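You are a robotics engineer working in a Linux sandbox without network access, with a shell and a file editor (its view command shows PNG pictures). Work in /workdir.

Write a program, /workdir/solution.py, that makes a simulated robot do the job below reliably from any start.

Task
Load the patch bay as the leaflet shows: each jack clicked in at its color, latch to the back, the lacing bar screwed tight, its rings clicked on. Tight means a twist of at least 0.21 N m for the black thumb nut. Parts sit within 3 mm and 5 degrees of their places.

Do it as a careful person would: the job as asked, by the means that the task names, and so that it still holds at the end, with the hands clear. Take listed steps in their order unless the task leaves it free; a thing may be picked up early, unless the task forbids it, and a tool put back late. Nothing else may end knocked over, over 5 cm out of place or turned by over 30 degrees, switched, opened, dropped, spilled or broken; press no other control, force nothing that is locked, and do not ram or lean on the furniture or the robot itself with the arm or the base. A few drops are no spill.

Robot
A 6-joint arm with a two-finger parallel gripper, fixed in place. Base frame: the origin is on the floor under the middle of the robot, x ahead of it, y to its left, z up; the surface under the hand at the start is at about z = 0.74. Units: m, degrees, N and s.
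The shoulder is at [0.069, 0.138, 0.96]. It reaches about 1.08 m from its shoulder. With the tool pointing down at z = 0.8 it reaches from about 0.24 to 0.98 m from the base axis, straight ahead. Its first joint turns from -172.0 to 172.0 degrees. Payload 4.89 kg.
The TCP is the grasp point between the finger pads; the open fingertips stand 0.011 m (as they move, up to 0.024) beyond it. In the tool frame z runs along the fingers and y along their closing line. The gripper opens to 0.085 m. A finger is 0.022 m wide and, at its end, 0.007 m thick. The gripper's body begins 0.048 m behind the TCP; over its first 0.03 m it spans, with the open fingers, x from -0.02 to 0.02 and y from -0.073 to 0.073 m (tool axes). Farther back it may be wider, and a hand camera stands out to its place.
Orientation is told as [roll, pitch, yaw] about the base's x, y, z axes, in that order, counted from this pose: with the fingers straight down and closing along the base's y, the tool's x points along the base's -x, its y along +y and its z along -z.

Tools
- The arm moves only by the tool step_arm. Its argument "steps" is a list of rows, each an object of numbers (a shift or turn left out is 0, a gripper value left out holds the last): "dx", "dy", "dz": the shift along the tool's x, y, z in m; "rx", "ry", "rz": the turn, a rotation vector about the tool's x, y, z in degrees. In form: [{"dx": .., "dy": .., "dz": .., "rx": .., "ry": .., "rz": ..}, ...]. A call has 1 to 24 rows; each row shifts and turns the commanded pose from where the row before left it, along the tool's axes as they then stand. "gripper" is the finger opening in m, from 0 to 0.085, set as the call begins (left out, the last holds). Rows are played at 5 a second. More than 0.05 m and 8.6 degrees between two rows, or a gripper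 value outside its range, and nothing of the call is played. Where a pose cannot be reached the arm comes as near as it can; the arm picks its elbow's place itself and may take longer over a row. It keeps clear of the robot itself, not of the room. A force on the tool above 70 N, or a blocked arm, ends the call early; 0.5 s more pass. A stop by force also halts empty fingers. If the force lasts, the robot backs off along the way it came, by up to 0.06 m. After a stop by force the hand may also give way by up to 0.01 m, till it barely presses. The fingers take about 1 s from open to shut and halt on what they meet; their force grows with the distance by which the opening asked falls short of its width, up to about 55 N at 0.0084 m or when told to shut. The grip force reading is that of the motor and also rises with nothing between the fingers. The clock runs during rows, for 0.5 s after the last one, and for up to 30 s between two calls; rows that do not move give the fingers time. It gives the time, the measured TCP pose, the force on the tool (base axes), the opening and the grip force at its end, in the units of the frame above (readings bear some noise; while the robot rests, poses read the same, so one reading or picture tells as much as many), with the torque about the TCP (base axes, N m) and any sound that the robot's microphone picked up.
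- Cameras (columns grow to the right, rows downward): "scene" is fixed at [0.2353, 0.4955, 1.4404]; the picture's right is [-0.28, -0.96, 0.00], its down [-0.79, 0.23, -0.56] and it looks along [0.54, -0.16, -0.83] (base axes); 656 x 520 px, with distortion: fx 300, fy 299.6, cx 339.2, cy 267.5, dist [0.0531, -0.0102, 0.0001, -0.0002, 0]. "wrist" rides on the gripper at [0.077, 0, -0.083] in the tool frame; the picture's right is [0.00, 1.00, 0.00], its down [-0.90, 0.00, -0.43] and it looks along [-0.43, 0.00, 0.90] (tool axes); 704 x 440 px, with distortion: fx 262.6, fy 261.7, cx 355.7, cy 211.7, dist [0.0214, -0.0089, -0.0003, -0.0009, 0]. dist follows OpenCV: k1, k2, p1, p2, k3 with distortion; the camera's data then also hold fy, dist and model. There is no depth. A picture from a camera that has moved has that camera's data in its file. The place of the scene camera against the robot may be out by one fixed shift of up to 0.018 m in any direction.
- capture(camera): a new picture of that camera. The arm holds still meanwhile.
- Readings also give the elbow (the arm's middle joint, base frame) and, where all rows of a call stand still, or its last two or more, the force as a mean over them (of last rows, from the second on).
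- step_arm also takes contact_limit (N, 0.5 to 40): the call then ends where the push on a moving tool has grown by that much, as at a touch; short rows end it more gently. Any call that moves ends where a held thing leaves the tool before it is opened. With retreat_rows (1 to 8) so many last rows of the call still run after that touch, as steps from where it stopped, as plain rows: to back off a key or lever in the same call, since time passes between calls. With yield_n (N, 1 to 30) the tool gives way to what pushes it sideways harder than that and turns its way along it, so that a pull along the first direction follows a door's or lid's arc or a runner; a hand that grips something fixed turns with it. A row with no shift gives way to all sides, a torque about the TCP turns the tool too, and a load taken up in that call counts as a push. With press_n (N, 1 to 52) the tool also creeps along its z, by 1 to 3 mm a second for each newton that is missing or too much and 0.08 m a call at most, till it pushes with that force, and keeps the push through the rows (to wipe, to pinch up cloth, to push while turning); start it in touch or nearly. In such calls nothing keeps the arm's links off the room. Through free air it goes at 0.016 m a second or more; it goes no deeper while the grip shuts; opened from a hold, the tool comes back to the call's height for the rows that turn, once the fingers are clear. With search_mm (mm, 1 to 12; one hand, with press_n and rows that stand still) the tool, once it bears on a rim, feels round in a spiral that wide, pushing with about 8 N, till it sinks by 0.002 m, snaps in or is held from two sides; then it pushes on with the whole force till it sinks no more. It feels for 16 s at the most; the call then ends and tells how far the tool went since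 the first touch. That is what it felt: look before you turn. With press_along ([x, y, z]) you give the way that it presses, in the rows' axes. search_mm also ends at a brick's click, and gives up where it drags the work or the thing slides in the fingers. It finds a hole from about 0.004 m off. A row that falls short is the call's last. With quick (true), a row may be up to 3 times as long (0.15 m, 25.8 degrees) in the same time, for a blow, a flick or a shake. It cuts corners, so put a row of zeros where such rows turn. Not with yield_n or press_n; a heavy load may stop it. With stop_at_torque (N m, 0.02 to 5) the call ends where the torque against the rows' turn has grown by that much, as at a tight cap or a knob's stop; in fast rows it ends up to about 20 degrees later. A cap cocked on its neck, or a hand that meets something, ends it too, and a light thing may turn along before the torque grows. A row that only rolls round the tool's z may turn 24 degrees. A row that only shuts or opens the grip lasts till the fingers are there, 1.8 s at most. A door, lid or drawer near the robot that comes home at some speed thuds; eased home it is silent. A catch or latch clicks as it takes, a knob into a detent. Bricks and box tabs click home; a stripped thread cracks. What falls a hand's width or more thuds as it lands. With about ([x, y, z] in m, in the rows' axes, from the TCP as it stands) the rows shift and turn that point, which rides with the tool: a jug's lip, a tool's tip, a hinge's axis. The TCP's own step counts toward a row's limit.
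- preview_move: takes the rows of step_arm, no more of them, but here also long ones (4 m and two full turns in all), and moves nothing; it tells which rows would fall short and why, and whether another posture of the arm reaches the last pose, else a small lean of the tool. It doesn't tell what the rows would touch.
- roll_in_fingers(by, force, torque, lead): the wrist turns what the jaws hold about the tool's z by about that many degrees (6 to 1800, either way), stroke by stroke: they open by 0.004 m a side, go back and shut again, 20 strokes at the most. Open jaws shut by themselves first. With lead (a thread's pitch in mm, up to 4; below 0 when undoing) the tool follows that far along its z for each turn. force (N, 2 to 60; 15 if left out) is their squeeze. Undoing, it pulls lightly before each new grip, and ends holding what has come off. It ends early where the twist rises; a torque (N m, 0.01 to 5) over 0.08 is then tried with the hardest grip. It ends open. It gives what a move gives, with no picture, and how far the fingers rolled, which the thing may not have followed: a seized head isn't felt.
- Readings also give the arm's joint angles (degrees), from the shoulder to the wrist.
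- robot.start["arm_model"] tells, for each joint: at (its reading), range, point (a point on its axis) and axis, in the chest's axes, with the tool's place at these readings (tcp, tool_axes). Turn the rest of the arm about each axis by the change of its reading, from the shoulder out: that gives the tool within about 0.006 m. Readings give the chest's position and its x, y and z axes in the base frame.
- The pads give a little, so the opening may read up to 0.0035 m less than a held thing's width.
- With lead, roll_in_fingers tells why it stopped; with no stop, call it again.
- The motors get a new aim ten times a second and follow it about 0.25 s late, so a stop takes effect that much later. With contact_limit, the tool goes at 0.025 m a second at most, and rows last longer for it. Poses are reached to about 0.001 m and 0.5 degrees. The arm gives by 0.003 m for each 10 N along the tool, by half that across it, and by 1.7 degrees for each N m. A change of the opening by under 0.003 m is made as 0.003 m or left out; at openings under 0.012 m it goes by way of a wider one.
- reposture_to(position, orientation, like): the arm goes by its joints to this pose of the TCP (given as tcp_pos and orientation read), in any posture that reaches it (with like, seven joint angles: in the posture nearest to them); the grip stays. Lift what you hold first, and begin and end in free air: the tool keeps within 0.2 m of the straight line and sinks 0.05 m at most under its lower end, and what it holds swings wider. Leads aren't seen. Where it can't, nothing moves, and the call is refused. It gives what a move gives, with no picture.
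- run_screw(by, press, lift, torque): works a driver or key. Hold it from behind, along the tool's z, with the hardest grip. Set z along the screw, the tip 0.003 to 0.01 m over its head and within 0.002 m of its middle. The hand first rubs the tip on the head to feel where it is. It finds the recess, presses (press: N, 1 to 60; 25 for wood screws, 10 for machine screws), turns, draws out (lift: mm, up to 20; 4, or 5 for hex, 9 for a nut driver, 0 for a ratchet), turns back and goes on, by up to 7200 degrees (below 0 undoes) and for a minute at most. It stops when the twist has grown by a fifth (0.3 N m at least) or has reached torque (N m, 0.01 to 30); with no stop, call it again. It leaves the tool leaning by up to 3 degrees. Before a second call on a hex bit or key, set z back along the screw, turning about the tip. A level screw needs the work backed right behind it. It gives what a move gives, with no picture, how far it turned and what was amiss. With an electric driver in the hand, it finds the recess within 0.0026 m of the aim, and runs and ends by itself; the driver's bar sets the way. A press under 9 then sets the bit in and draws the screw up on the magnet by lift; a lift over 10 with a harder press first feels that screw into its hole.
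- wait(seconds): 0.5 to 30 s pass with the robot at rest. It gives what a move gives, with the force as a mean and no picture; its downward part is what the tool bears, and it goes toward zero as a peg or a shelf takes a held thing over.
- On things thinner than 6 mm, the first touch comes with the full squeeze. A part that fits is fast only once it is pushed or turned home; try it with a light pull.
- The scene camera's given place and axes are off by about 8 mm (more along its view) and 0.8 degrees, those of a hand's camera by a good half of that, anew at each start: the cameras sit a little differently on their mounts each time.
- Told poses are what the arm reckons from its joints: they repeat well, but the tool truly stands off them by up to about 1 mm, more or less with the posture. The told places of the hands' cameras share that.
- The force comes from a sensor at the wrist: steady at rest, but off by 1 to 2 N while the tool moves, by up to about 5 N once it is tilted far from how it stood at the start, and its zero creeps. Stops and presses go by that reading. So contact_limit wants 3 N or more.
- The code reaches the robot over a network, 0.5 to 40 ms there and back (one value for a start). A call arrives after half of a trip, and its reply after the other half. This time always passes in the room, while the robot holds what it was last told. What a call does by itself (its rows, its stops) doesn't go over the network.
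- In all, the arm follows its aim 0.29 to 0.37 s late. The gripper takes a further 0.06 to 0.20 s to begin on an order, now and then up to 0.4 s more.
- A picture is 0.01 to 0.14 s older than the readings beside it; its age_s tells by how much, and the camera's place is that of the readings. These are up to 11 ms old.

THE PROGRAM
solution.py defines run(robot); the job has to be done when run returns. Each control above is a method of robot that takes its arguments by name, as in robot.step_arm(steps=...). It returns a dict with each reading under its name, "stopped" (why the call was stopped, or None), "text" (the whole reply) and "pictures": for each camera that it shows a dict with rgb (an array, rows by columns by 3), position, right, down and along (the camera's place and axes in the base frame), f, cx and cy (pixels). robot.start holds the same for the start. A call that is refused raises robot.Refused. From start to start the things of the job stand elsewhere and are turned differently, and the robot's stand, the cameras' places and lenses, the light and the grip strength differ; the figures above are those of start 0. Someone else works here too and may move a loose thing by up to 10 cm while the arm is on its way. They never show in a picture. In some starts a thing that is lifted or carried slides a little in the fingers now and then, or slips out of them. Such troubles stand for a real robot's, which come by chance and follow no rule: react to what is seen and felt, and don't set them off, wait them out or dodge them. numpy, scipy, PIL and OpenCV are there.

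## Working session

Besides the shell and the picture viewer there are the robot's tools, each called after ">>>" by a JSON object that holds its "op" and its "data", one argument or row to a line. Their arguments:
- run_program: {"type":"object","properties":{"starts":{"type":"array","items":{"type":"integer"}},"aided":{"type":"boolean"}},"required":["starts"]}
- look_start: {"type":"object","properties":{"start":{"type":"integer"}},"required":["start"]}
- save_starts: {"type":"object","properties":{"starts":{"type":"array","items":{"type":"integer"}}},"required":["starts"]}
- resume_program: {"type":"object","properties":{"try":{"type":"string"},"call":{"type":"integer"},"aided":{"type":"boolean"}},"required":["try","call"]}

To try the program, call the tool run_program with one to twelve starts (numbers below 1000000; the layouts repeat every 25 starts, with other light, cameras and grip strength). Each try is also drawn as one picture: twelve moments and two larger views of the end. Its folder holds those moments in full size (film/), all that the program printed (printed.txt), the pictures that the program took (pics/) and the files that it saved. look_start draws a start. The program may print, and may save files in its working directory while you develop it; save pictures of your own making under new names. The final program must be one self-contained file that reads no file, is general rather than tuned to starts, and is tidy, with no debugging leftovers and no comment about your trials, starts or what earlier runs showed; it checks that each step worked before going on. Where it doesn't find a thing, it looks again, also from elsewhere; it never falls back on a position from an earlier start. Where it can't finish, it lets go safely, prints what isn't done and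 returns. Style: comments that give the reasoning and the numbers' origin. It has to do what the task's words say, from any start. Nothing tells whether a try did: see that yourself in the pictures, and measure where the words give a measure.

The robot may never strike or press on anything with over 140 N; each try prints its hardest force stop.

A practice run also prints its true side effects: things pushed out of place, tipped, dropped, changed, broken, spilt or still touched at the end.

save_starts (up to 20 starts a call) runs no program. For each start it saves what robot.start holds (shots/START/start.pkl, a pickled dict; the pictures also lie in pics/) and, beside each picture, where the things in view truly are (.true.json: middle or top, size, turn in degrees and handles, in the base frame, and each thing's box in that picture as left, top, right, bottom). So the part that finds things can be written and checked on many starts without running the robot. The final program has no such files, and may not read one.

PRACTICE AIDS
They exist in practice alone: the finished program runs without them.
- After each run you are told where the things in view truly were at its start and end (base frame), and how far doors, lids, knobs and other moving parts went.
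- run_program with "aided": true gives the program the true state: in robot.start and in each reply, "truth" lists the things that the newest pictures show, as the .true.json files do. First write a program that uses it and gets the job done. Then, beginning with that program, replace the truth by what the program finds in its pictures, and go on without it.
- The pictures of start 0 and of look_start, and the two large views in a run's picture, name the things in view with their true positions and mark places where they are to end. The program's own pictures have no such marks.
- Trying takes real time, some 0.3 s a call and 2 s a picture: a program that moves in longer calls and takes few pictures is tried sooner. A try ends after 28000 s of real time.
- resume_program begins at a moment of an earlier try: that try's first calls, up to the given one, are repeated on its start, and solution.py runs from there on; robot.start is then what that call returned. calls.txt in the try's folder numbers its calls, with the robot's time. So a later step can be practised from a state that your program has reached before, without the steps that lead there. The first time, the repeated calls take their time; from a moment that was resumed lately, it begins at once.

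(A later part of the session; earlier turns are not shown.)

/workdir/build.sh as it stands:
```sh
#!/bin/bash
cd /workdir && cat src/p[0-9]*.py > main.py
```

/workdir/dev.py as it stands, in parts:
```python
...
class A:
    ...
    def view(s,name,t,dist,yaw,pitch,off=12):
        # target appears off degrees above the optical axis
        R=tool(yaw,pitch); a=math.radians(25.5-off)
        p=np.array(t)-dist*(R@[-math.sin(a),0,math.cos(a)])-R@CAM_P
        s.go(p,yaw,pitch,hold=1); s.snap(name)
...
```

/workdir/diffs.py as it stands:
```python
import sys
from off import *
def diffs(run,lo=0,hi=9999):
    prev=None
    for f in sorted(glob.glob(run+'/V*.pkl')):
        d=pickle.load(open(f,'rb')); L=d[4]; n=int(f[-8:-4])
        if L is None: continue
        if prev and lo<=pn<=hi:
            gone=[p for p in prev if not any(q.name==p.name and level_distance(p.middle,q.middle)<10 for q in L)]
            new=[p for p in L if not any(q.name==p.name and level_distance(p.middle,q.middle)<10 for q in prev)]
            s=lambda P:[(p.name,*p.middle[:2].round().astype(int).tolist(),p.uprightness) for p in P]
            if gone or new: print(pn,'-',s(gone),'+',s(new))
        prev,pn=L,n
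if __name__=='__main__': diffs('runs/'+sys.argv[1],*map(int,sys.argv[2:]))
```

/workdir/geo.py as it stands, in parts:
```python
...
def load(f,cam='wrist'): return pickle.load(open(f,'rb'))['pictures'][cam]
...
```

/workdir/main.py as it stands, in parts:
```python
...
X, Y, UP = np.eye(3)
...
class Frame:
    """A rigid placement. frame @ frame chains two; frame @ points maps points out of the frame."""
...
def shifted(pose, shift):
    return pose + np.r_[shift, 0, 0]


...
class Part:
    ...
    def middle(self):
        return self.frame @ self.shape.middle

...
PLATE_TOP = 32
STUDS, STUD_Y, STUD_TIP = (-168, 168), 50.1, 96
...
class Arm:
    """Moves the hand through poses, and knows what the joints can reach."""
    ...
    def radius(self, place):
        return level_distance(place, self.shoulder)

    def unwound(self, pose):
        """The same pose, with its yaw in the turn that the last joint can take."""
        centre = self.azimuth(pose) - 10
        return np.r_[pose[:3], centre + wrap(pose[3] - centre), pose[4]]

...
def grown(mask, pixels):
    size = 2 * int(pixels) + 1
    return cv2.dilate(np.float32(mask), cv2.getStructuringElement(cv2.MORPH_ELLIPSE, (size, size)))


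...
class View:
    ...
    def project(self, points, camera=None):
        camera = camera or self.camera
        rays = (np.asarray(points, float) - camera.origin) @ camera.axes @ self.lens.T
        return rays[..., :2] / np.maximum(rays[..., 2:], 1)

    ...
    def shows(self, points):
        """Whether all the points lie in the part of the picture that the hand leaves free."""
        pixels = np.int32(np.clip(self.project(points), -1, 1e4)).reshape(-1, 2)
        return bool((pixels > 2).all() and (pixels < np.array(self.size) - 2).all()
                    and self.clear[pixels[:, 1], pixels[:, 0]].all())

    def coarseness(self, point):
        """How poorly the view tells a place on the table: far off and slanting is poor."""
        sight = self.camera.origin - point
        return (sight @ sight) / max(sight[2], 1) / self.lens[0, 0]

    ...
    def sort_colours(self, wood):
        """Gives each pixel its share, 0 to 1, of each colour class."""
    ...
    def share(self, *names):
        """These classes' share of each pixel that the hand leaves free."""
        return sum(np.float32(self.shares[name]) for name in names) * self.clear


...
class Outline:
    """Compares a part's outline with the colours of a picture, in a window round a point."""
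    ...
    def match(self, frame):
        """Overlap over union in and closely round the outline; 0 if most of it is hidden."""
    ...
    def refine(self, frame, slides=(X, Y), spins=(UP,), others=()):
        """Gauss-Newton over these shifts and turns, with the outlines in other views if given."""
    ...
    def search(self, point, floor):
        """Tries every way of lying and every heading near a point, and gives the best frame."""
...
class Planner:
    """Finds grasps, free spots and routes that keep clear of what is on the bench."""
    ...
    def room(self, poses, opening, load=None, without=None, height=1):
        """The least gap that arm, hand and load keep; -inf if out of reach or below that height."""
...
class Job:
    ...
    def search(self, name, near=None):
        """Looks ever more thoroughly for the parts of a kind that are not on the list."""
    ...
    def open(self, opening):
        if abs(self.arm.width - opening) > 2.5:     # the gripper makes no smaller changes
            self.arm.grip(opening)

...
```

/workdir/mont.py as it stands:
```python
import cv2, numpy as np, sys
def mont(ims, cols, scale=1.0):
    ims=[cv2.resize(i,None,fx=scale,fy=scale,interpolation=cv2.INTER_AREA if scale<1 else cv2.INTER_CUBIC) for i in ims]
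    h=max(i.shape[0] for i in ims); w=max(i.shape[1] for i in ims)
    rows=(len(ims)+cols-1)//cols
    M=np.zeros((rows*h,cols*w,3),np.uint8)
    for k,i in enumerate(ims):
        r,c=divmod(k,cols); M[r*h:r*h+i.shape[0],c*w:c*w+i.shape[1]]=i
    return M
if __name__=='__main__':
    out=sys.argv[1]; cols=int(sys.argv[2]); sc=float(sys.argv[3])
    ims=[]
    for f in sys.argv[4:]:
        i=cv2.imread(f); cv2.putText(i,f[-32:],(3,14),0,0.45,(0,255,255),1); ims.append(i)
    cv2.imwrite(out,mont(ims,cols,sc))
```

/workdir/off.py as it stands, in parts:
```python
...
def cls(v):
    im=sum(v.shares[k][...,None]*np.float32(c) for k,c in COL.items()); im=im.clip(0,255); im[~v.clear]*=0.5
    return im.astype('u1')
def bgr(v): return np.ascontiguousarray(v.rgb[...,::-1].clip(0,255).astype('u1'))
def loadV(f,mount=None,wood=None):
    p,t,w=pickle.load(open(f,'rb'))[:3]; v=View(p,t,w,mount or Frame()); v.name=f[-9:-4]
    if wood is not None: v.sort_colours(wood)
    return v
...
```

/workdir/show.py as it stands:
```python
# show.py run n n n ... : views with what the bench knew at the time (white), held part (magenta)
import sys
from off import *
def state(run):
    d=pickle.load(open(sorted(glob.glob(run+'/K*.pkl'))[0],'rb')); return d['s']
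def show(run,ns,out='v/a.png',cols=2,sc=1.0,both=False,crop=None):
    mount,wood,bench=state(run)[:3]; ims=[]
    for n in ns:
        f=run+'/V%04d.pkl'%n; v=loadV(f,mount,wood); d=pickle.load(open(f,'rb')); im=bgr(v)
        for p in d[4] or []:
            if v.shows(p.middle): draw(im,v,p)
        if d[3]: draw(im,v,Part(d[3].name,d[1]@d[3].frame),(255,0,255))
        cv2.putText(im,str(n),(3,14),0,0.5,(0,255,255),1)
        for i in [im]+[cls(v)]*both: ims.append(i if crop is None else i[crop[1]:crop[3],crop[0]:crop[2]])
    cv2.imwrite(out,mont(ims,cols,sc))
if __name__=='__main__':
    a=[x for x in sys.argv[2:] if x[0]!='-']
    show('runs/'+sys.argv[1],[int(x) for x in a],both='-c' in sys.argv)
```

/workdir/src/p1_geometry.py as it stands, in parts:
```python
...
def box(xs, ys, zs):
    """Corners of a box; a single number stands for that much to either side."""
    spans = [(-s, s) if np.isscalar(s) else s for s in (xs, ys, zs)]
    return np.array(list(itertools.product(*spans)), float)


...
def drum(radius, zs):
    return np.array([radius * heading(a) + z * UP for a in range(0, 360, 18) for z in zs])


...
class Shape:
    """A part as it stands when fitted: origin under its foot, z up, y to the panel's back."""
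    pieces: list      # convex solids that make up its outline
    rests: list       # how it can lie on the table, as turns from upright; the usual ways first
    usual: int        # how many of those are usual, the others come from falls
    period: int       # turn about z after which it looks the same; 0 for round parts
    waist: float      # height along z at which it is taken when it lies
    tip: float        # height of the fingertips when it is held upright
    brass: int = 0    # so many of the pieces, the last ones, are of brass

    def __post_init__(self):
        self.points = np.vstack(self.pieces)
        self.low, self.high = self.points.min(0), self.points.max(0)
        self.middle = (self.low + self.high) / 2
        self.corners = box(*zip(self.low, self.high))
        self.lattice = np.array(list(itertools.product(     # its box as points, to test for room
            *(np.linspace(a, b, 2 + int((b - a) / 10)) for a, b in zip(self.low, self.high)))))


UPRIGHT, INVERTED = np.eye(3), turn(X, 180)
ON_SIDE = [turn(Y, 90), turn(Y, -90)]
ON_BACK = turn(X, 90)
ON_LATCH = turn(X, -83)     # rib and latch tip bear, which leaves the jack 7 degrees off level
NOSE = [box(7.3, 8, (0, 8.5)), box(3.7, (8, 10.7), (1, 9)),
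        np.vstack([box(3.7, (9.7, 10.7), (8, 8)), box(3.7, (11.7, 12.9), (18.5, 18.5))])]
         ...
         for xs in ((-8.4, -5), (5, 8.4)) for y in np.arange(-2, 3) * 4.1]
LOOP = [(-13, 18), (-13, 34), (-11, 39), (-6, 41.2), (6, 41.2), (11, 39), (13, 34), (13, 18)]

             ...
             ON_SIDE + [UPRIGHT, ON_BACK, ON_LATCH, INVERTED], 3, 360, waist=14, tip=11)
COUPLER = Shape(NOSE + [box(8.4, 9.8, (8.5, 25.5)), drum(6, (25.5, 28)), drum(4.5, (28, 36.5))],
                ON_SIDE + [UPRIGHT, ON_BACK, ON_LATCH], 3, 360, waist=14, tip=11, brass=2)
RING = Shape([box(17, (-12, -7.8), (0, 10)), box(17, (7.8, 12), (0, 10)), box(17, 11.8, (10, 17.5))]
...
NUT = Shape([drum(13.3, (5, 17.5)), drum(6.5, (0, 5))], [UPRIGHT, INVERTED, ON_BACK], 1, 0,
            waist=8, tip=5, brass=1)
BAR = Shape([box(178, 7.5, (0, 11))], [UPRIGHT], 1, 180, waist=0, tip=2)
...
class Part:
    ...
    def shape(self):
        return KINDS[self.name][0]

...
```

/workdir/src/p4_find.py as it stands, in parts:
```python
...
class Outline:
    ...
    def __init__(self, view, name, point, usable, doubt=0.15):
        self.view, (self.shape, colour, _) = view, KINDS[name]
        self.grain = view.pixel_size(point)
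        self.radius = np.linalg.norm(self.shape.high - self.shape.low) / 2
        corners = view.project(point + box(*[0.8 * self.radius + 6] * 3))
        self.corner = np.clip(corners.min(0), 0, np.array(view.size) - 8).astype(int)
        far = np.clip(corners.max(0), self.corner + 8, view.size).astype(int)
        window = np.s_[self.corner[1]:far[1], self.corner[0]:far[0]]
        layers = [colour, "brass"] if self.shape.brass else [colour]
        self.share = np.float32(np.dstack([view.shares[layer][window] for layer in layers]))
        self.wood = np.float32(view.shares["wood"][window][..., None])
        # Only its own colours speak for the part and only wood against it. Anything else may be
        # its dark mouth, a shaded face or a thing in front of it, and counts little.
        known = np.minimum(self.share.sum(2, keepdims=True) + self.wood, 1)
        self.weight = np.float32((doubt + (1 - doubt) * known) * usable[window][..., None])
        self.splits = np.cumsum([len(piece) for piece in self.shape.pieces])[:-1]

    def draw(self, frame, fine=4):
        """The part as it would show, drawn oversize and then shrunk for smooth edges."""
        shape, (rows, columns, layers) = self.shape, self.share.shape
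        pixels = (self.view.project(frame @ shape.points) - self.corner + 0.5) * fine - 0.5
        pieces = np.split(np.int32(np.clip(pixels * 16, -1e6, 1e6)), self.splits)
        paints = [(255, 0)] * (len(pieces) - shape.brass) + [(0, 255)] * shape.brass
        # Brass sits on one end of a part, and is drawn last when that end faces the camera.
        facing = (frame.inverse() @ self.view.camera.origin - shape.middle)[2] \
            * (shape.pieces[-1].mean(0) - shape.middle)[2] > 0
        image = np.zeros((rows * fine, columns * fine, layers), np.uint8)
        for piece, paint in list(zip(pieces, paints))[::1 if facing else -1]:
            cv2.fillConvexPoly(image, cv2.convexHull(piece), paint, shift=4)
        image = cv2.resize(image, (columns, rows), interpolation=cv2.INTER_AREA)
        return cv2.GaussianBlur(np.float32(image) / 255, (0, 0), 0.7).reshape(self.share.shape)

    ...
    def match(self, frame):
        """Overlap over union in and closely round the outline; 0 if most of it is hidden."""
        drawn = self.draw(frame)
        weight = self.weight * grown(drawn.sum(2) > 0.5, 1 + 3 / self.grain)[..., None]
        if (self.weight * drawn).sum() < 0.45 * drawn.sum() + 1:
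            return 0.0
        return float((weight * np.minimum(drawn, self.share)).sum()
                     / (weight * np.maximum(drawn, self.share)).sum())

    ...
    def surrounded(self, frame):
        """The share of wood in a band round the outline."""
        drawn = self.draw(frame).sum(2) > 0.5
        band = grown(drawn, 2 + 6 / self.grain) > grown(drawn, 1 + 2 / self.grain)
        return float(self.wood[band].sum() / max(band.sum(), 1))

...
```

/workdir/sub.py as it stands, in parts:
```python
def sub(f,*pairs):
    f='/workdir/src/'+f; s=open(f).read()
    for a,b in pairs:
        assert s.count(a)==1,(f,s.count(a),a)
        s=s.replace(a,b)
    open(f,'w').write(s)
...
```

```bash
cd /workdir; grep -v '^   #' runs/025_start17/log.txt | awk '/step 6/{f=1} f' | cut -c1-200 | head -70
```

```text
[212] == step 6 cream t 447.6 real 451
[218] pick cream shift [777.2 138.8 764.7  83.3   0. ] 48 width 37.2 [0.7 0.  0.3]
[220] put [772.3 129.9 764.7 120.3   0. ] 0.3
[228] pick cream stand [759.  122.3 766.9  30.4 -45. ] 29 width 22.9 [-0.7  0.  -0.4]
[230] !! cream jack in port 5: the grip is 22.9 mm wide, not 16.8; trying again
[237] pick cream stand [762.1 123.9 767.8  29.8 -37. ] 35 width 23.2 [0.2 0.  0.2]
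[239] put [772.1 148.7 771.6  90.3  53. ] -0.5
[246] pick cream fit [772.2 129.  774.8  88.6   0. ] 35 width 22.9 [0.4 0.  0.1]
[248] grip cream [284. 359. 471. 456.]
[251] touch 1.3 [-35.7  34.8  66.6]
[252] search False 1.5 [-35.   34.2  66.8]
[253] press 38 True 0.2
[256] == step 7 cream t 540.0 real 520
[262] pick cream stand [ 452.2  347.1  766.8 -101.5  -45. ] 35 width 22.9 [-0.4 -0.   0.4]
[264] put [453.  332.4 774.  -88.3  45. ] 0.6
[299] locate [652. 199. 784.] [0.75, 0.73] [156.2  41.7  36.4] [ 0.91 -0.3  -0.29]
[299] sought cream 0
[299] !! cream jack in port 10: there is no room to take the part; trying again
[306] locate [652. 190. 758.] [0.76, 0.8] [156.7  43.5  21.3] [ 0.88 -0.09 -0.46]
[306] sought cream 0
[306] !! cream jack in port 10: there is no room to take the part; trying again
[313] locate [641. 208. 838.] [0.42, 0.58] [142.2  22.8  97.2] [-0.94  0.32  0.14]
[313] locate [652. 197. 790.] [0.74, 0.56] [155.9  33.4  42.1] [-0.89 -0.43 -0.12]
[313] sought cream 0
[313] !! cream jack in port 10: there is no room to take the part; trying again
[320] locate [649. 197. 788.] [0.68, 0.74] [160.   42.   41.4] [ 0.79 -0.61 -0.04]
[320] sought cream 0
[323] pick cream shift [651.  192.6 803.9 -37.9   0. ] 35 width 0.0 [ 0.1 -0.  -0.5]
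[325] !! cream jack in port 10: the grip is 0.0 mm wide, not 23.3; trying again
[332] locate [652. 198. 790.] [0.67, 0.74] [160.   41.6  43.2] [ 0.84 -0.55 -0.02]
[332] sought cream 0
[336] pick cream shift [650.1 191.3 806.  -18.    0. ] 38 width 0.0 [-0.  -0.   0.1]
[338] !! cream jack in port 10: the grip is 0.0 mm wide, not 26.4; trying again
[345] locate [652. 197. 790.] [0.75, 0.58] [153.2  32.4  41.8] [-0.91 -0.37 -0.19]
[345] sought cream 0
[345] !! cream jack in port 10: there is no room to take the part; trying again
[352] locate [648. 197. 790.] [0.74, 0.56] [156.   33.5  42.6] [-0.89 -0.43 -0.16]
[352] sought cream 0
[352] !! cream jack in port 10: there is no room to take the part; trying again
[359] locate [641. 207. 836.] [0.45, 0.55] [141.1  22.6  95.1] [-0.91  0.4   0.13]
[359] locate [652. 197. 790.] [0.75, 0.62] [154.5  41.8  41. ] [ 0.93 -0.37  0.04]
[359] sought cream 0
[363] pick cream shift [654.1 195.5 801.9  68.1   0. ] 49 width 5.6 [ 0.4  0.  -0.1]
[365] !! cream jack in port 10: the move ended early (it fell short); trying again
Traceback (most recent call last):
  File "/workdir/devrun.py", line 54, in run
    job.install(*step)
    ~~~~~~~~~~~^^^^^^^
  File "/workdir/main.py", line 1680, in install
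    self.persist(title, method, name, goal, entry)
    ~~~~~~~~~~~~^^^^^^^^^^^^^^^^^^^^^^^^^^^^^^^^^^
  File "/workdir/main.py", line 1661, in persist
    raise Missing("it failed eight times")
main.Missing: it failed eight times
```

```bash
cd /workdir; ls runs/025_start15/K* runs/025_start17/K*; cat > t14.py <<'E'
from off import *
class R: pass
def job_from(K):
    d=pickle.load(open(K,'rb')); mount,wood,b=d['s']
    arm=Arm.__new__(Arm); arm.__dict__.update(d['arm'])
    return arm,b,Planner(arm,b),mount,wood
if __name__=='__main__':
  arm,b,pl,mount,wood=job_from(glob.glob('runs/025_start15/K12*')[0])
  print(b.panel.origin,b.panel.yaw,b.leaflet[0].origin,b.leaflet[0].yaw)
  goal=b.panel@Frame(origin=(-168,STUD_Y,PLATE_TOP)); print(goal.origin,arm.radius(goal.origin))
  for p in b.loose: print(p.name,p.middle.round())
  for yaw in range(-180,180,30):
    pose=arm.unwound(np.r_[goal.origin+(20+23.4)*UP,yaw,0])
    print(yaw,[round(pl.room([shifted(pose,d*UP)],22),1) for d in (0,15,30,60)])
E
python3 t14.py
```

```text
runs/025_start15/K00_40.pkl
runs/025_start15/K01_63.pkl
runs/025_start15/K02_97.pkl
runs/025_start15/K03_130.pkl
runs/025_start15/K04_168.pkl
runs/025_start15/K05_203.pkl
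runs/025_start15/K06_308.pkl
runs/025_start15/K07_341.pkl
runs/025_start15/K08_367.pkl
runs/025_start15/K09_391.pkl
runs/025_start15/K10_454.pkl
runs/025_start15/K11_477.pkl
runs/025_start15/K12_531.pkl
runs/025_start17/K00_42.pkl
runs/025_start17/K01_74.pkl
runs/025_start17/K02_109.pkl
runs/025_start17/K03_124.pkl
runs/025_start17/K04_148.pkl
runs/025_start17/K05_172.pkl
runs/025_start17/K06_212.pkl
runs/025_start17/K07_256.pkl
[762.56520199 350.07860721 740.4224835 ] -90.05442745002908 [1007.27537418  320.00518922  740.4224835 ] -92.05442745002908
[812.82476898 518.03093952 772.4224835 ] 913.6996420850255
bar [880. 353. 746.]
ring [827. 625. 752.]
ring [721. 815. 752.]
cream [974. 134. 752.]
nut [847. -77. 749.]
nut [923. 477. 749.]
spacer [940. 417. 761.]
ring [724. -12. 752.]
-180 [np.float64(5.3), np.float64(8.0), np.float64(8.0), -inf]
-150 [-inf, -inf, -inf, -inf]
-120 [np.float64(4.8), np.float64(7.0), np.float64(7.0), -inf]
-90 [np.float64(5.5), np.float64(8.0), np.float64(8.0), -inf]
-60 [np.float64(4.8), np.float64(7.0), np.float64(7.0), -inf]
-30 [np.float64(4.1), np.float64(7.0), np.float64(7.0), -inf]
0 [np.float64(5.3), np.float64(8.0), np.float64(8.0), -inf]
30 [np.float64(4.8), np.float64(7.0), np.float64(7.0), -inf]
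60 [np.float64(4.8), np.float64(7.0), np.float64(7.0), -inf]
90 [np.float64(5.5), np.float64(8.0), np.float64(8.0), -inf]
120 [np.float64(4.8), np.float64(7.0), np.float64(7.0), -inf]
150 [np.float64(4.1), np.float64(7.0), np.float64(7.0), -inf]
```

View /workdir/runs/025_start15/film.png

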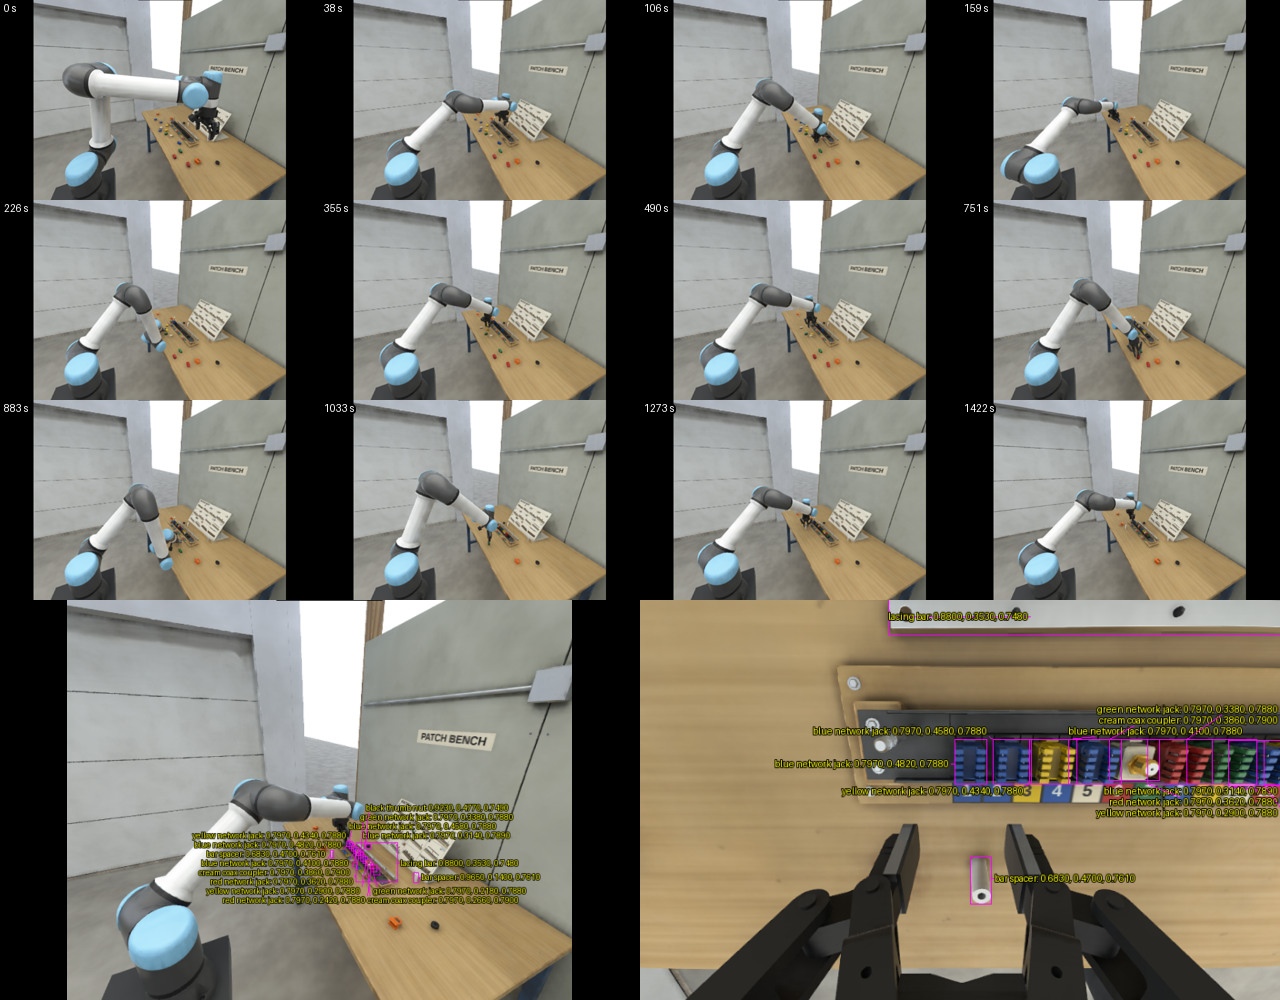

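```bash
cd /workdir; cat > t15.py <<'E'
from t14 import *
import os
for run in sorted(glob.glob('runs/02[235]*')):
    ks=sorted(glob.glob(run+'/K00*'))
    if not ks: continue
    try: arm,b,pl,mount,wood=job_from(ks[0])
    except Exception as e: print(run,e); continue
    out=[]
    for x in STUDS:
        g=b.panel@(x,STUD_Y,0); r=arm.radius(g)
        rr=math.sqrt(r*r-arm.sideways**2)-arm.wrist_link
        zs=[]
        for bend in (0.99,0.998,1):
            span2=arm.upper**2+arm.fore**2+2*arm.upper*arm.fore*bend
            zs.append(round(math.sqrt(max(span2-rr*rr,0))+arm.shoulder[2]-arm.hand_length-b.floor))
        out.append((round(r),zs))
    print(run[5:],arm.shoulder.round(),round(arm.upper),round(arm.fore),round(arm.wrist_link),round(arm.hand_length),round(b.floor),out)
E
python3 t15.py
```

```text
runs/022_start0 too many values to unpack (expected 3)
runs/022_start7 too many values to unpack (expected 3)
runs/022_start8 too many values to unpack (expected 3)
runs/023_start1 too many values to unpack (expected 3)
runs/023_start10 too many values to unpack (expected 3)
runs/023_start11 too many values to unpack (expected 3)
runs/023_start12 too many values to unpack (expected 3)
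runs/023_start3 too many values to unpack (expected 3)
runs/023_start4 too many values to unpack (expected 3)
runs/023_start5 too many values to unpack (expected 3)
runs/023_start6 too many values to unpack (expected 3)
025_start13 [ 60.  -0. 960.] 425 392 100 242 740 [(785, [437, 440, 441]), (673, [570, 572, 573])]
025_start14 [ 60.   0. 960.] 425 392 100 242 741 [(785, [436, 439, 440]), (673, [569, 571, 572])]
025_start15 [ 60.   0. 960.] 425 392 100 242 740 [(914, [112, 121, 124]), (774, [452, 455, 456])]
025_start16 [ 60.   0. 960.] 425 392 100 242 740 [(795, [422, 425, 425]), (629, [609, 611, 612])]
025_start17 [ 60.  -0. 960.] 425 392 100 242 741 [(795, [421, 424, 425]), (629, [609, 611, 612])]
025_start18 [ 60.   0. 960.] 425 392 100 242 740 [(620, [617, 619, 620]), (700, [542, 545, 545])]
025_start19 [ 60.   0. 960.] 425 392 100 242 741 [(763, [468, 470, 471]), (616, [620, 622, 622])]
```

```bash
cd /workdir; sed -n '/#262 /,/#300 /p' runs/025_start17/log.txt | cut -c1-210; python3 diffs.py 025_start17 250 310; ls runs/025_start17/V02[5-9]*
```

```text
   #262 step_arm 1 {'gripper': 0.0} t=550.8 [0.4525, 0.3478, 0.7669] [0.2, -44.9, -101.7] F=[0.8, 1.1, 1.1] w=0.0229  
[262] pick cream stand [ 452.2  347.1  766.8 -101.5  -45. ] 35 width 22.9 [-0.4 -0.   0.4]
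   #263 step_arm 22 {} t=555.9 [0.4535, 0.3322, 0.8044] [0.0, 45.0, -88.1] F=[-0.9, 0.7, -0.9] w=0.0229  
   #264 step_arm 10 {'contact_limit': 4} t=558.1 [0.4535, 0.3325, 0.7746] [0.0, 45.0, -88.6] F=[-1.1, 0.4, 0.5] w=0.0229 stopped in row 9: the force on the tool changed by as much as was asked; the commanded po
[264] put [453.  332.4 774.  -88.3  45. ] 0.6
   #265 step_arm 1 {'gripper': 0.0349} t=559.2 [0.4534, 0.3325, 0.7746] [0.0, 45.0, -88.6] F=[-1.4, 0.6, -0.3] w=0.0357  
   #266 step_arm 3 {} t=560.5 [0.4544, 0.3001, 0.8062] [-0.1, 45.1, -88.6] F=[-1.7, 0.6, -1.1] w=0.0357  
   #267 step_arm 12 {} t=563.6 [0.4527, 0.3504, 0.845] [-0.2, 0.1, -88.3] F=[-0.1, 0.3, 0.2] w=0.0357  
   #269 step_arm 4 {} t=566.0 [0.4542, 0.3009, 0.8179] [0.3, 5.1, -88.3] F=[-0.5, 0.5, -0.3] w=0.0357  
   #271 step_arm 6 {} t=568.4 [0.4534, 0.3274, 0.9778] [-0.1, 5.1, -88.9] F=[0.0, 0.5, -0.4] w=0.0357  
   #273 step_arm 24 {} t=574.2 [0.1434, 0.4925, 1.0939] [-0.2, 0.1, 80.6] F=[0.1, 0.6, 0.1] w=0.0357  
   #274 step_arm 2 {} t=575.3 [0.1435, 0.4924, 1.0948] [-0.1, 0.1, 80.6] F=[0.2, 0.4, 0.0] w=0.0357  
   #276 step_arm 8 {} t=577.9 [0.3369, 0.4158, 1.0944] [0.0, 0.2, 56.3] F=[-0.5, 0.7, -0.3] w=0.0357  
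   #278 step_arm 8 {} t=580.8 [0.4822, 0.2676, 1.0947] [0.0, 0.2, 32.4] F=[-0.6, 0.8, -0.1] w=0.0357  
   #280 step_arm 8 {} t=583.6 [0.5543, 0.0724, 1.0945] [0.1, -0.2, 8.3] F=[-0.4, 0.5, -0.1] w=0.0357  
   #282 step_arm 8 {} t=586.8 [0.5411, -0.1348, 1.0945] [0.0, -0.2, -15.7] F=[-0.1, 0.7, -0.3] w=0.0357  
   #284 step_arm 8 {} t=589.7 [0.7629, -0.1968, 1.0939] [-0.1, -18.0, -15.7] F=[-1.8, 1.3, 0.8] w=0.0357  
   #286 step_arm 10 {} t=592.8 [0.7816, 0.1061, 1.0949] [-0.1, -17.9, 8.3] F=[-1.5, 0.5, 0.7] w=0.0357  
   #288 step_arm 10 {} t=596.2 [0.676, 0.3909, 1.0954] [0.0, -18.1, 32.2] F=[-1.3, 0.7, 0.5] w=0.0357  
   #290 step_arm 10 {} t=599.0 [0.4637, 0.6073, 1.0958] [0.1, -18.3, 56.6] F=[-1.2, 0.8, 0.1] w=0.0357  
   #292 step_arm 10 {} t=601.9 [0.1815, 0.7197, 1.0966] [0.0, -17.9, 80.3] F=[-0.7, 0.6, -0.5] w=0.0357  
   #294 step_arm 20 {} t=606.9 [0.6868, 0.35, 0.88] [0.3, 5.3, 0.1] F=[0.2, 0.6, -0.1] w=0.0357  
   #296 step_arm 5 {} t=608.7 [0.6952, 0.2391, 0.8409] [-0.2, 4.9, 0.0] F=[0.2, 0.3, 0.2] w=0.0357  
   #298 step_arm 5 {} t=610.5 [0.6944, 0.149, 0.8405] [-0.2, 4.9, 0.0] F=[0.0, 0.7, -0.2] w=0.0357  
[299] locate [652. 199. 784.] [0.75, 0.73] [156.2  41.7  36.4] [ 0.91 -0.3  -0.29]
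[299] sought cream 0
[299] !! cream jack in port 10: there is no room to take the part; trying again
   #300 step_arm 4 {'contact_limit': 15} t=627.1 [0.6981, 0.1491, 0.8856] [-0.2, 4.9, 0.0] F=[-0.1, 0.6, -0.3] w=0.0357  
258 - [('cream', 449, 333, 0)] + [('cream', 453, 350, 1)]
270 - [('cream', 453, 350, 1)] + []
runs/025_start17/V0258.pkl
runs/025_start17/V0268.pkl
runs/025_start17/V0270.pkl
runs/025_start17/V0272.pkl
runs/025_start17/V0275.pkl
runs/025_start17/V0277.pkl
runs/025_start17/V0279.pkl
runs/025_start17/V0281.pkl
runs/025_start17/V0283.pkl
runs/025_start17/V0285.pkl
runs/025_start17/V0287.pkl
runs/025_start17/V0289.pkl
runs/025_start17/V0291.pkl
runs/025_start17/V0293.pkl
runs/025_start17/V0295.pkl
runs/025_start17/V0297.pkl
runs/025_start17/V0299.pkl
```

```bash
cd /workdir; python3 -c "
from show import *
show('runs/025_start17',[268,270,272,297],both=True)" && echo ok
```

```text
ok
```

View /workdir/v/a.png

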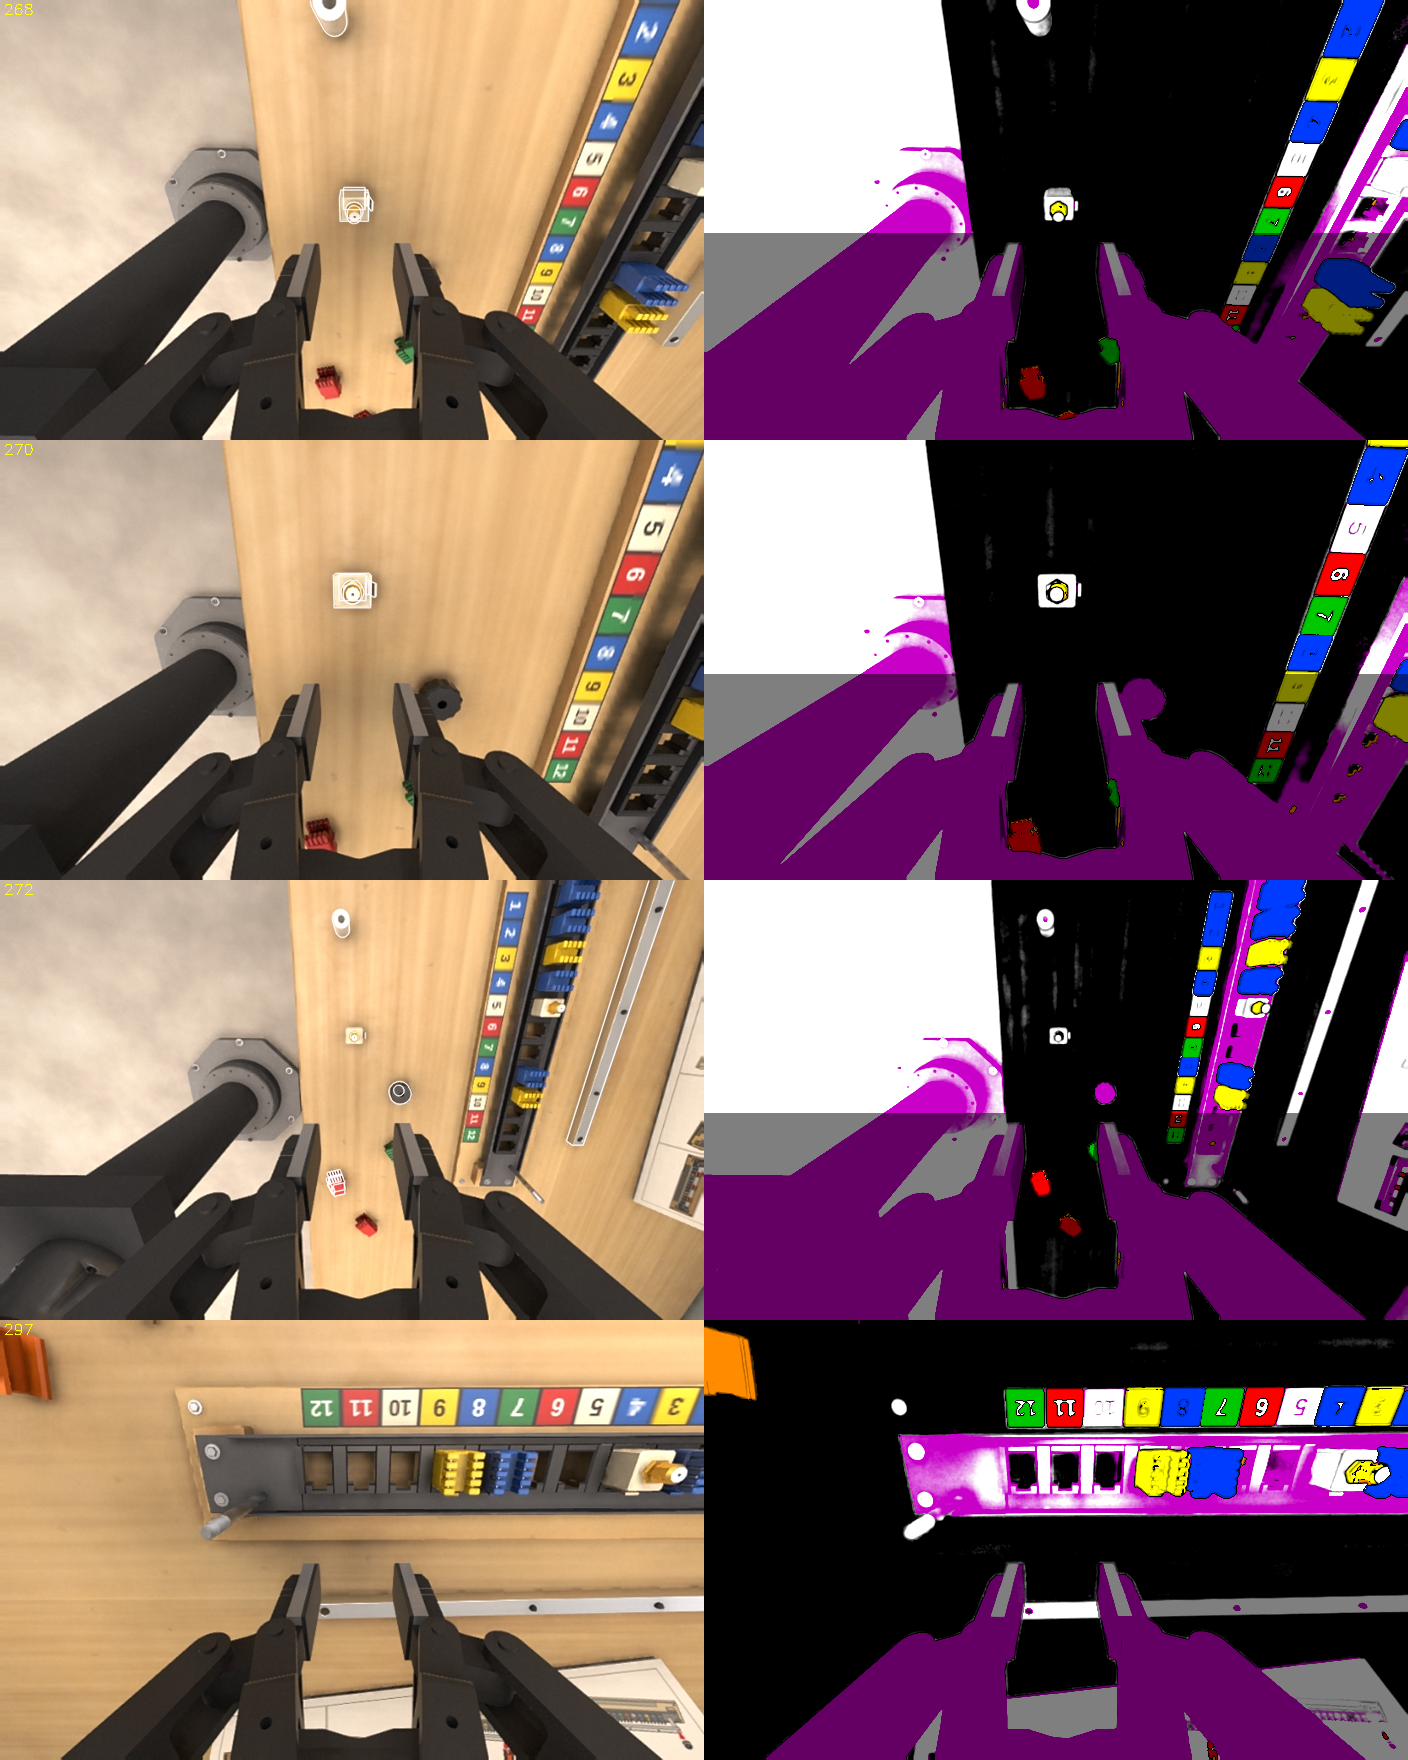

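```bash
cd /workdir; cat > t16.py <<'E'
# match of known parts in close views (before a pick), by kind
from off import *
from show import state
import sys,collections
res=collections.defaultdict(list)
for run in sorted(glob.glob('runs/025*')):
    mount,wood,bench=state(run)[:3]
    for f in sorted(glob.glob(run+'/V*.pkl')):
        d=pickle.load(open(f,'rb'))
        if not d[4] or d[3] or d[1].origin[2]>900: continue
        v=None
        for p in d[4]:
            if p.name not in sys.argv[1:] or p.astray: continue
            v=v or loadV(f,mount)
            if not v.shows(p.points) or v.coarseness(p.middle)>0.9: continue
            if not hasattr(v,'shares'): v.sort_colours(wood)
            o=Outline(v,p.name,p.middle,v.clear); fr=o.refine(p.frame); fr2=o.search(p.middle,bench.floor)
            res[(p.name,p.uprightness,run[9:])].append((round(o.match(fr),2),round(o.match(fr2),2),int(f[-8:-4])))
for k in sorted(res): print(k,sorted(res[k])[:4],len(res[k]))
E
python3 t16.py cream
```

```text
('cream', 0, 'start13') [(0.73, 0.85, 212), (0.8, 0.83, 78), (0.82, 0.85, 189)] 3
('cream', 0, 'start14') [(0.79, 0.84, 116), (0.85, 0.85, 187), (0.9, 0.9, 211), (0.91, 0.91, 177)] 4
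('cream', 0, 'start15') [(0.75, 0.76, 216), (0.84, 0.84, 321), (0.85, 0.85, 247), (0.85, 0.85, 344)] 11
('cream', 0, 'start16') [(0.7, 0.78, 279), (0.73, 0.82, 269), (0.81, 0.82, 259), (0.83, 0.83, 236)] 4
('cream', 0, 'start17') [(0.73, 0.77, 127), (0.76, 0.79, 136), (0.77, 0.89, 234), (0.82, 0.86, 63)] 10
('cream', 0, 'start18') [(0.44, 0.69, 201), (0.89, 0.89, 204), (0.91, 0.91, 240)] 3
('cream', 0, 'start19') [(0.83, 0.83, 201), (0.84, 0.84, 226), (0.92, 0.92, 191)] 3
('cream', 1, 'start13') [(0.6, 0.6, 222), (0.61, 0.6, 224), (0.62, 0.62, 199)] 3
('cream', 1, 'start14') [(0.47, 0.47, 221), (0.59, 0.59, 196), (0.62, 0.63, 198), (0.62, 0.63, 223)] 4
('cream', 1, 'start15') [(0.58, 0.57, 353), (0.62, 0.61, 355), (0.67, 0.67, 330)] 3
('cream', 1, 'start16') [(0.54, 0.54, 289), (0.63, 0.63, 291), (0.66, 0.66, 245)] 3
('cream', 1, 'start17') [(0.57, 0.57, 270), (0.6, 0.6, 268), (0.61, 0.61, 243)] 3
('cream', 1, 'start18') [(0.64, 0.64, 250), (0.67, 0.67, 214)] 2
('cream', 1, 'start19') [(0.67, 0.67, 235), (0.68, 0.68, 211)] 2
```

```bash
cd /workdir; cat sub.py; cat > e.py <<'E'
from sub import *
sub('src/p1_geometry.py',
('''    brass: int = 0    # so many of the pieces, the last ones, are of brass
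''','''    brass: tuple = ()     # which of the pieces are of brass
'''),
('''COUPLER = Shape(NOSE + [box(8.4, 9.8, (8.5, 25.5)), drum(6, (25.5, 28)), drum(4.5, (28, 36.5))],
                ON_SIDE + [UPRIGHT, ON_BACK, ON_LATCH], 3, 360, waist=14, tip=11, brass=2)''',
'''COUPLER = Shape(NOSE + [box(8.4, 9.8, (8.5, 25.5))] + BARREL,
                ON_SIDE + [UPRIGHT, ON_BACK, ON_LATCH], 3, 360, waist=14, tip=11, brass=(4, 5))'''),
('''LOOP = [''','''BARREL = [drum(6, (25.5, 28)), drum(4.5, (28, 36.5)), drum(3.8, (36.4, 36.5))]
LOOP = ['''),
('waist=8, tip=5, brass=1)','waist=8, tip=5, brass=(1,))'))
sub('src/p4_find.py',
('''        layers = [colour, "brass"] if self.shape.brass else [colour]
        self.share = np.float32(np.dstack([view.shares[layer][window] for layer in layers]))
''','''        own, brass = view.shares[colour][window], view.shares["brass"][window]
        layers = [np.minimum(own + brass, 1), brass] if self.shape.brass else [own]
        self.share = np.float32(np.dstack(layers))
'''),
('known = np.minimum(self.share.sum(2, keepdims=True) + self.wood, 1)','known = np.minimum(self.share[..., :1] + self.wood, 1)'),
('''        paints = [(255, 0)] * (len(pieces) - shape.brass) + [(0, 255)] * shape.brass
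''','''        paints = [(255, 255 * (k in shape.brass)) for k in range(len(pieces))]
'''),
('''        drawn = self.draw(frame)
        return (drawn * self.weight * self.wood).sum()''','''        drawn = self.draw(frame)[..., :1]
        return (drawn * self.weight * self.wood).sum()'''),
('weight = self.weight * grown(drawn.sum(2) > 0.5, 1 + 3 / self.grain)[..., None]','weight = self.weight * grown(drawn[..., 0] > 0.5, 1 + 3 / self.grain)[..., None]'),
('drawn = self.draw(frame).sum(2) > 0.5','drawn = self.draw(frame)[..., 0] > 0.5'))
E
python3 e.py && ./build.sh && python3 t16.py cream nut spacer
```

```text
def sub(f,*pairs):
    f='/workdir/src/'+f; s=open(f).read()
    for a,b in pairs:
        assert s.count(a)==1,(f,s.count(a),a)
        s=s.replace(a,b)
    open(f,'w').write(s)
def swap(f,a,b,new):
    f='/workdir/src/'+f; s=open(f).read(); i=s.index(a); j=s.index(b,i) if b else len(s)
    open(f,'w').write(s[:i]+new+s[j:])Traceback (most recent call last):
  File "/workdir/e.py", line 2, in <module>
    sub('src/p1_geometry.py',
    ~~~^^^^^^^^^^^^^^^^^^^^^^
    ('''    brass: int = 0    # so many of the pieces, the last ones, are of brass
    ^^^^^^^^^^^^^^^^^^^^^^^^^^^^^^^^^^^^^^^^^^^^^^^^^^^^^^^^^^^^^^^^^^^^^^^^^^^^^^
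    ...<7 lines>...
    LOOP = ['''),
    ^^^^^^^^^^^^^
    ('waist=8, tip=5, brass=1)','waist=8, tip=5, brass=(1,))'))
    ^^^^^^^^^^^^^^^^^^^^^^^^^^^^^^^^^^^^^^^^^^^^^^^^^^^^^^^^^^^
  File "/workdir/sub.py", line 2, in sub
    f='/workdir/src/'+f; s=open(f).read()
                           ~~~~^^^
FileNotFoundError: [Errno 2] No such file or directory: '/workdir/src/src/p1_geometry.py'
```

```bash
cd /workdir; sed -i "s#'src/#'#" e.py; python3 e.py && ./build.sh && python3 t16.py cream nut spacer
```

```text
('cream', 0, 'start13') [(0.75, 0.84, 212), (0.78, 0.8, 78), (0.82, 0.85, 189)] 3
('cream', 0, 'start14') [(0.78, 0.82, 116), (0.83, 0.84, 187), (0.88, 0.88, 177), (0.88, 0.88, 211)] 4
('cream', 0, 'start15') [(0.73, 0.74, 216), (0.8, 0.8, 247), (0.83, 0.83, 321), (0.85, 0.85, 100)] 11
('cream', 0, 'start16') [(0.72, 0.79, 279), (0.75, 0.82, 269), (0.8, 0.79, 259), (0.82, 0.82, 236)] 4
('cream', 0, 'start17') [(0.71, 0.75, 127), (0.75, 0.78, 136), (0.76, 0.86, 234), (0.81, 0.83, 215)] 10
('cream', 0, 'start18') [(0.39, 0.65, 201), (0.85, 0.85, 204), (0.89, 0.89, 240)] 3
('cream', 0, 'start19') [(0.81, 0.81, 201), (0.83, 0.83, 226), (0.9, 0.9, 191)] 3
('cream', 1, 'start13') [(0.69, 0.68, 222), (0.69, 0.69, 199), (0.73, 0.73, 224)] 3
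('cream', 1, 'start14') [(0.57, 0.57, 221), (0.67, 0.67, 196), (0.74, 0.74, 198), (0.76, 0.76, 223)] 4
('cream', 1, 'start15') [(0.66, 0.66, 353), (0.74, 0.74, 330), (0.75, 0.75, 355)] 3
('cream', 1, 'start16') [(0.64, 0.64, 289), (0.73, 0.74, 245), (0.78, 0.78, 291)] 3
('cream', 1, 'start17') [(0.68, 0.69, 243), (0.7, 0.7, 268), (0.7, 0.7, 270)] 3
('cream', 1, 'start18') [(0.72, 0.72, 250), (0.73, 0.73, 214)] 2
('cream', 1, 'start19') [(0.74, 0.74, 235), (0.75, 0.75, 211)] 2
('nut', 1, 'start13') [(0.76, 0.76, 364), (0.84, 0.84, 150), (0.87, 0.87, 140), (0.87, 0.87, 439)] 5
('nut', 1, 'start14') [(0.49, 0.49, 260), (0.83, 0.83, 379), (0.88, 0.88, 440), (0.9, 0.9, 270)] 5
('nut', 1, 'start15') [(0.57, 0.57, 534)] 1
('nut', 1, 'start16') [(0.69, 0.69, 101), (0.85, 0.84, 529), (0.86, 0.86, 582)] 3
('nut', 1, 'start17') [(0.85, 0.85, 45), (0.85, 0.85, 76), (0.85, 0.85, 176), (0.88, 0.88, 181)] 4
('nut', 1, 'start18') [(0.0, 0.0, 104), (0.84, 0.84, 396), (0.86, 0.86, 449)] 3
('nut', 1, 'start19') [(0.71, 0.71, 388), (0.87, 0.87, 440), (0.91, 0.91, 378)] 3
('spacer', 1, 'start13') [(0.88, 0.88, 354), (0.91, 0.91, 364), (0.94, 0.94, 343), (0.95, 0.95, 199)] 4
('spacer', 1, 'start14') [(0.91, 0.91, 162), (0.91, 0.91, 355), (0.92, 0.91, 237), (0.92, 0.92, 140)] 6
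('spacer', 1, 'start15') [(0.89, 0.89, 534), (0.93, 0.92, 683), (0.93, 0.93, 588), (0.93, 0.93, 663)] 17
('spacer', 1, 'start16') [(0.87, 0.87, 388), (0.92, 0.92, 245), (0.93, 0.93, 77), (0.93, 0.93, 394)] 10
('spacer', 1, 'start17') [(0.9, 0.9, 63), (0.92, 0.92, 161)] 2
('spacer', 1, 'start18') [(0.0, 0.0, 236), (0.61, 0.6, 232), (0.63, 0.62, 238), (0.9, 0.9, 234)] 10
('spacer', 1, 'start19') [(0.9, 0.9, 356), (0.91, 0.91, 191), (0.91, 0.91, 320), (0.91, 0.91, 330)] 5
```

```bash
cd /workdir; cat > t17.py <<'E'
from off import *
from show import state
import sys
def crops(items,name,out='v/a.png',sc=5,cols=6):
  ims=[]
  for run,n in items:
    run='runs/'+run; mount,wood,bench=state(run)[:3]; f=run+'/V%04d.pkl'%n; d=pickle.load(open(f,'rb')); v=loadV(f,mount,wood)
    p=min((p for p in d[4] if p.name==name and v.shows(p.middle)),key=lambda p:v.coarseness(p.middle))
    o=Outline(v,p.name,p.middle,v.clear); p=Part(name,o.search(p.middle,bench.floor))
    c=np.int32(v.project(p.middle))-38; c=np.maximum(c,0)
    for im,dr in((bgr(v),0),(bgr(v),1),(cls(v),1)):
        im=cv2.resize(im[c[1]:c[1]+76,c[0]:c[0]+76],(76*3,76*3),interpolation=cv2.INTER_CUBIC)
        if dr: draw(im,v,p,(0,160,0),3,c)
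        cv2.putText(im,f'{n} {o.match(p.frame):.2f}',(3,14),0,0.5,(255,0,0),1); ims.append(im)
  cv2.imwrite(out,mont(ims,cols,1))
if __name__=='__main__':
  crops([('025_start14',221),('025_start16',289),('025_start17',270),('025_start13',222),('025_start17',224),('025_start16',269),('025_start17',234),('025_start16',279)],'cream')
E
ls runs/025_start17/V022*; python3 t17.py && echo ok
```

```text
runs/025_start17/V0224.pkl
ok
```

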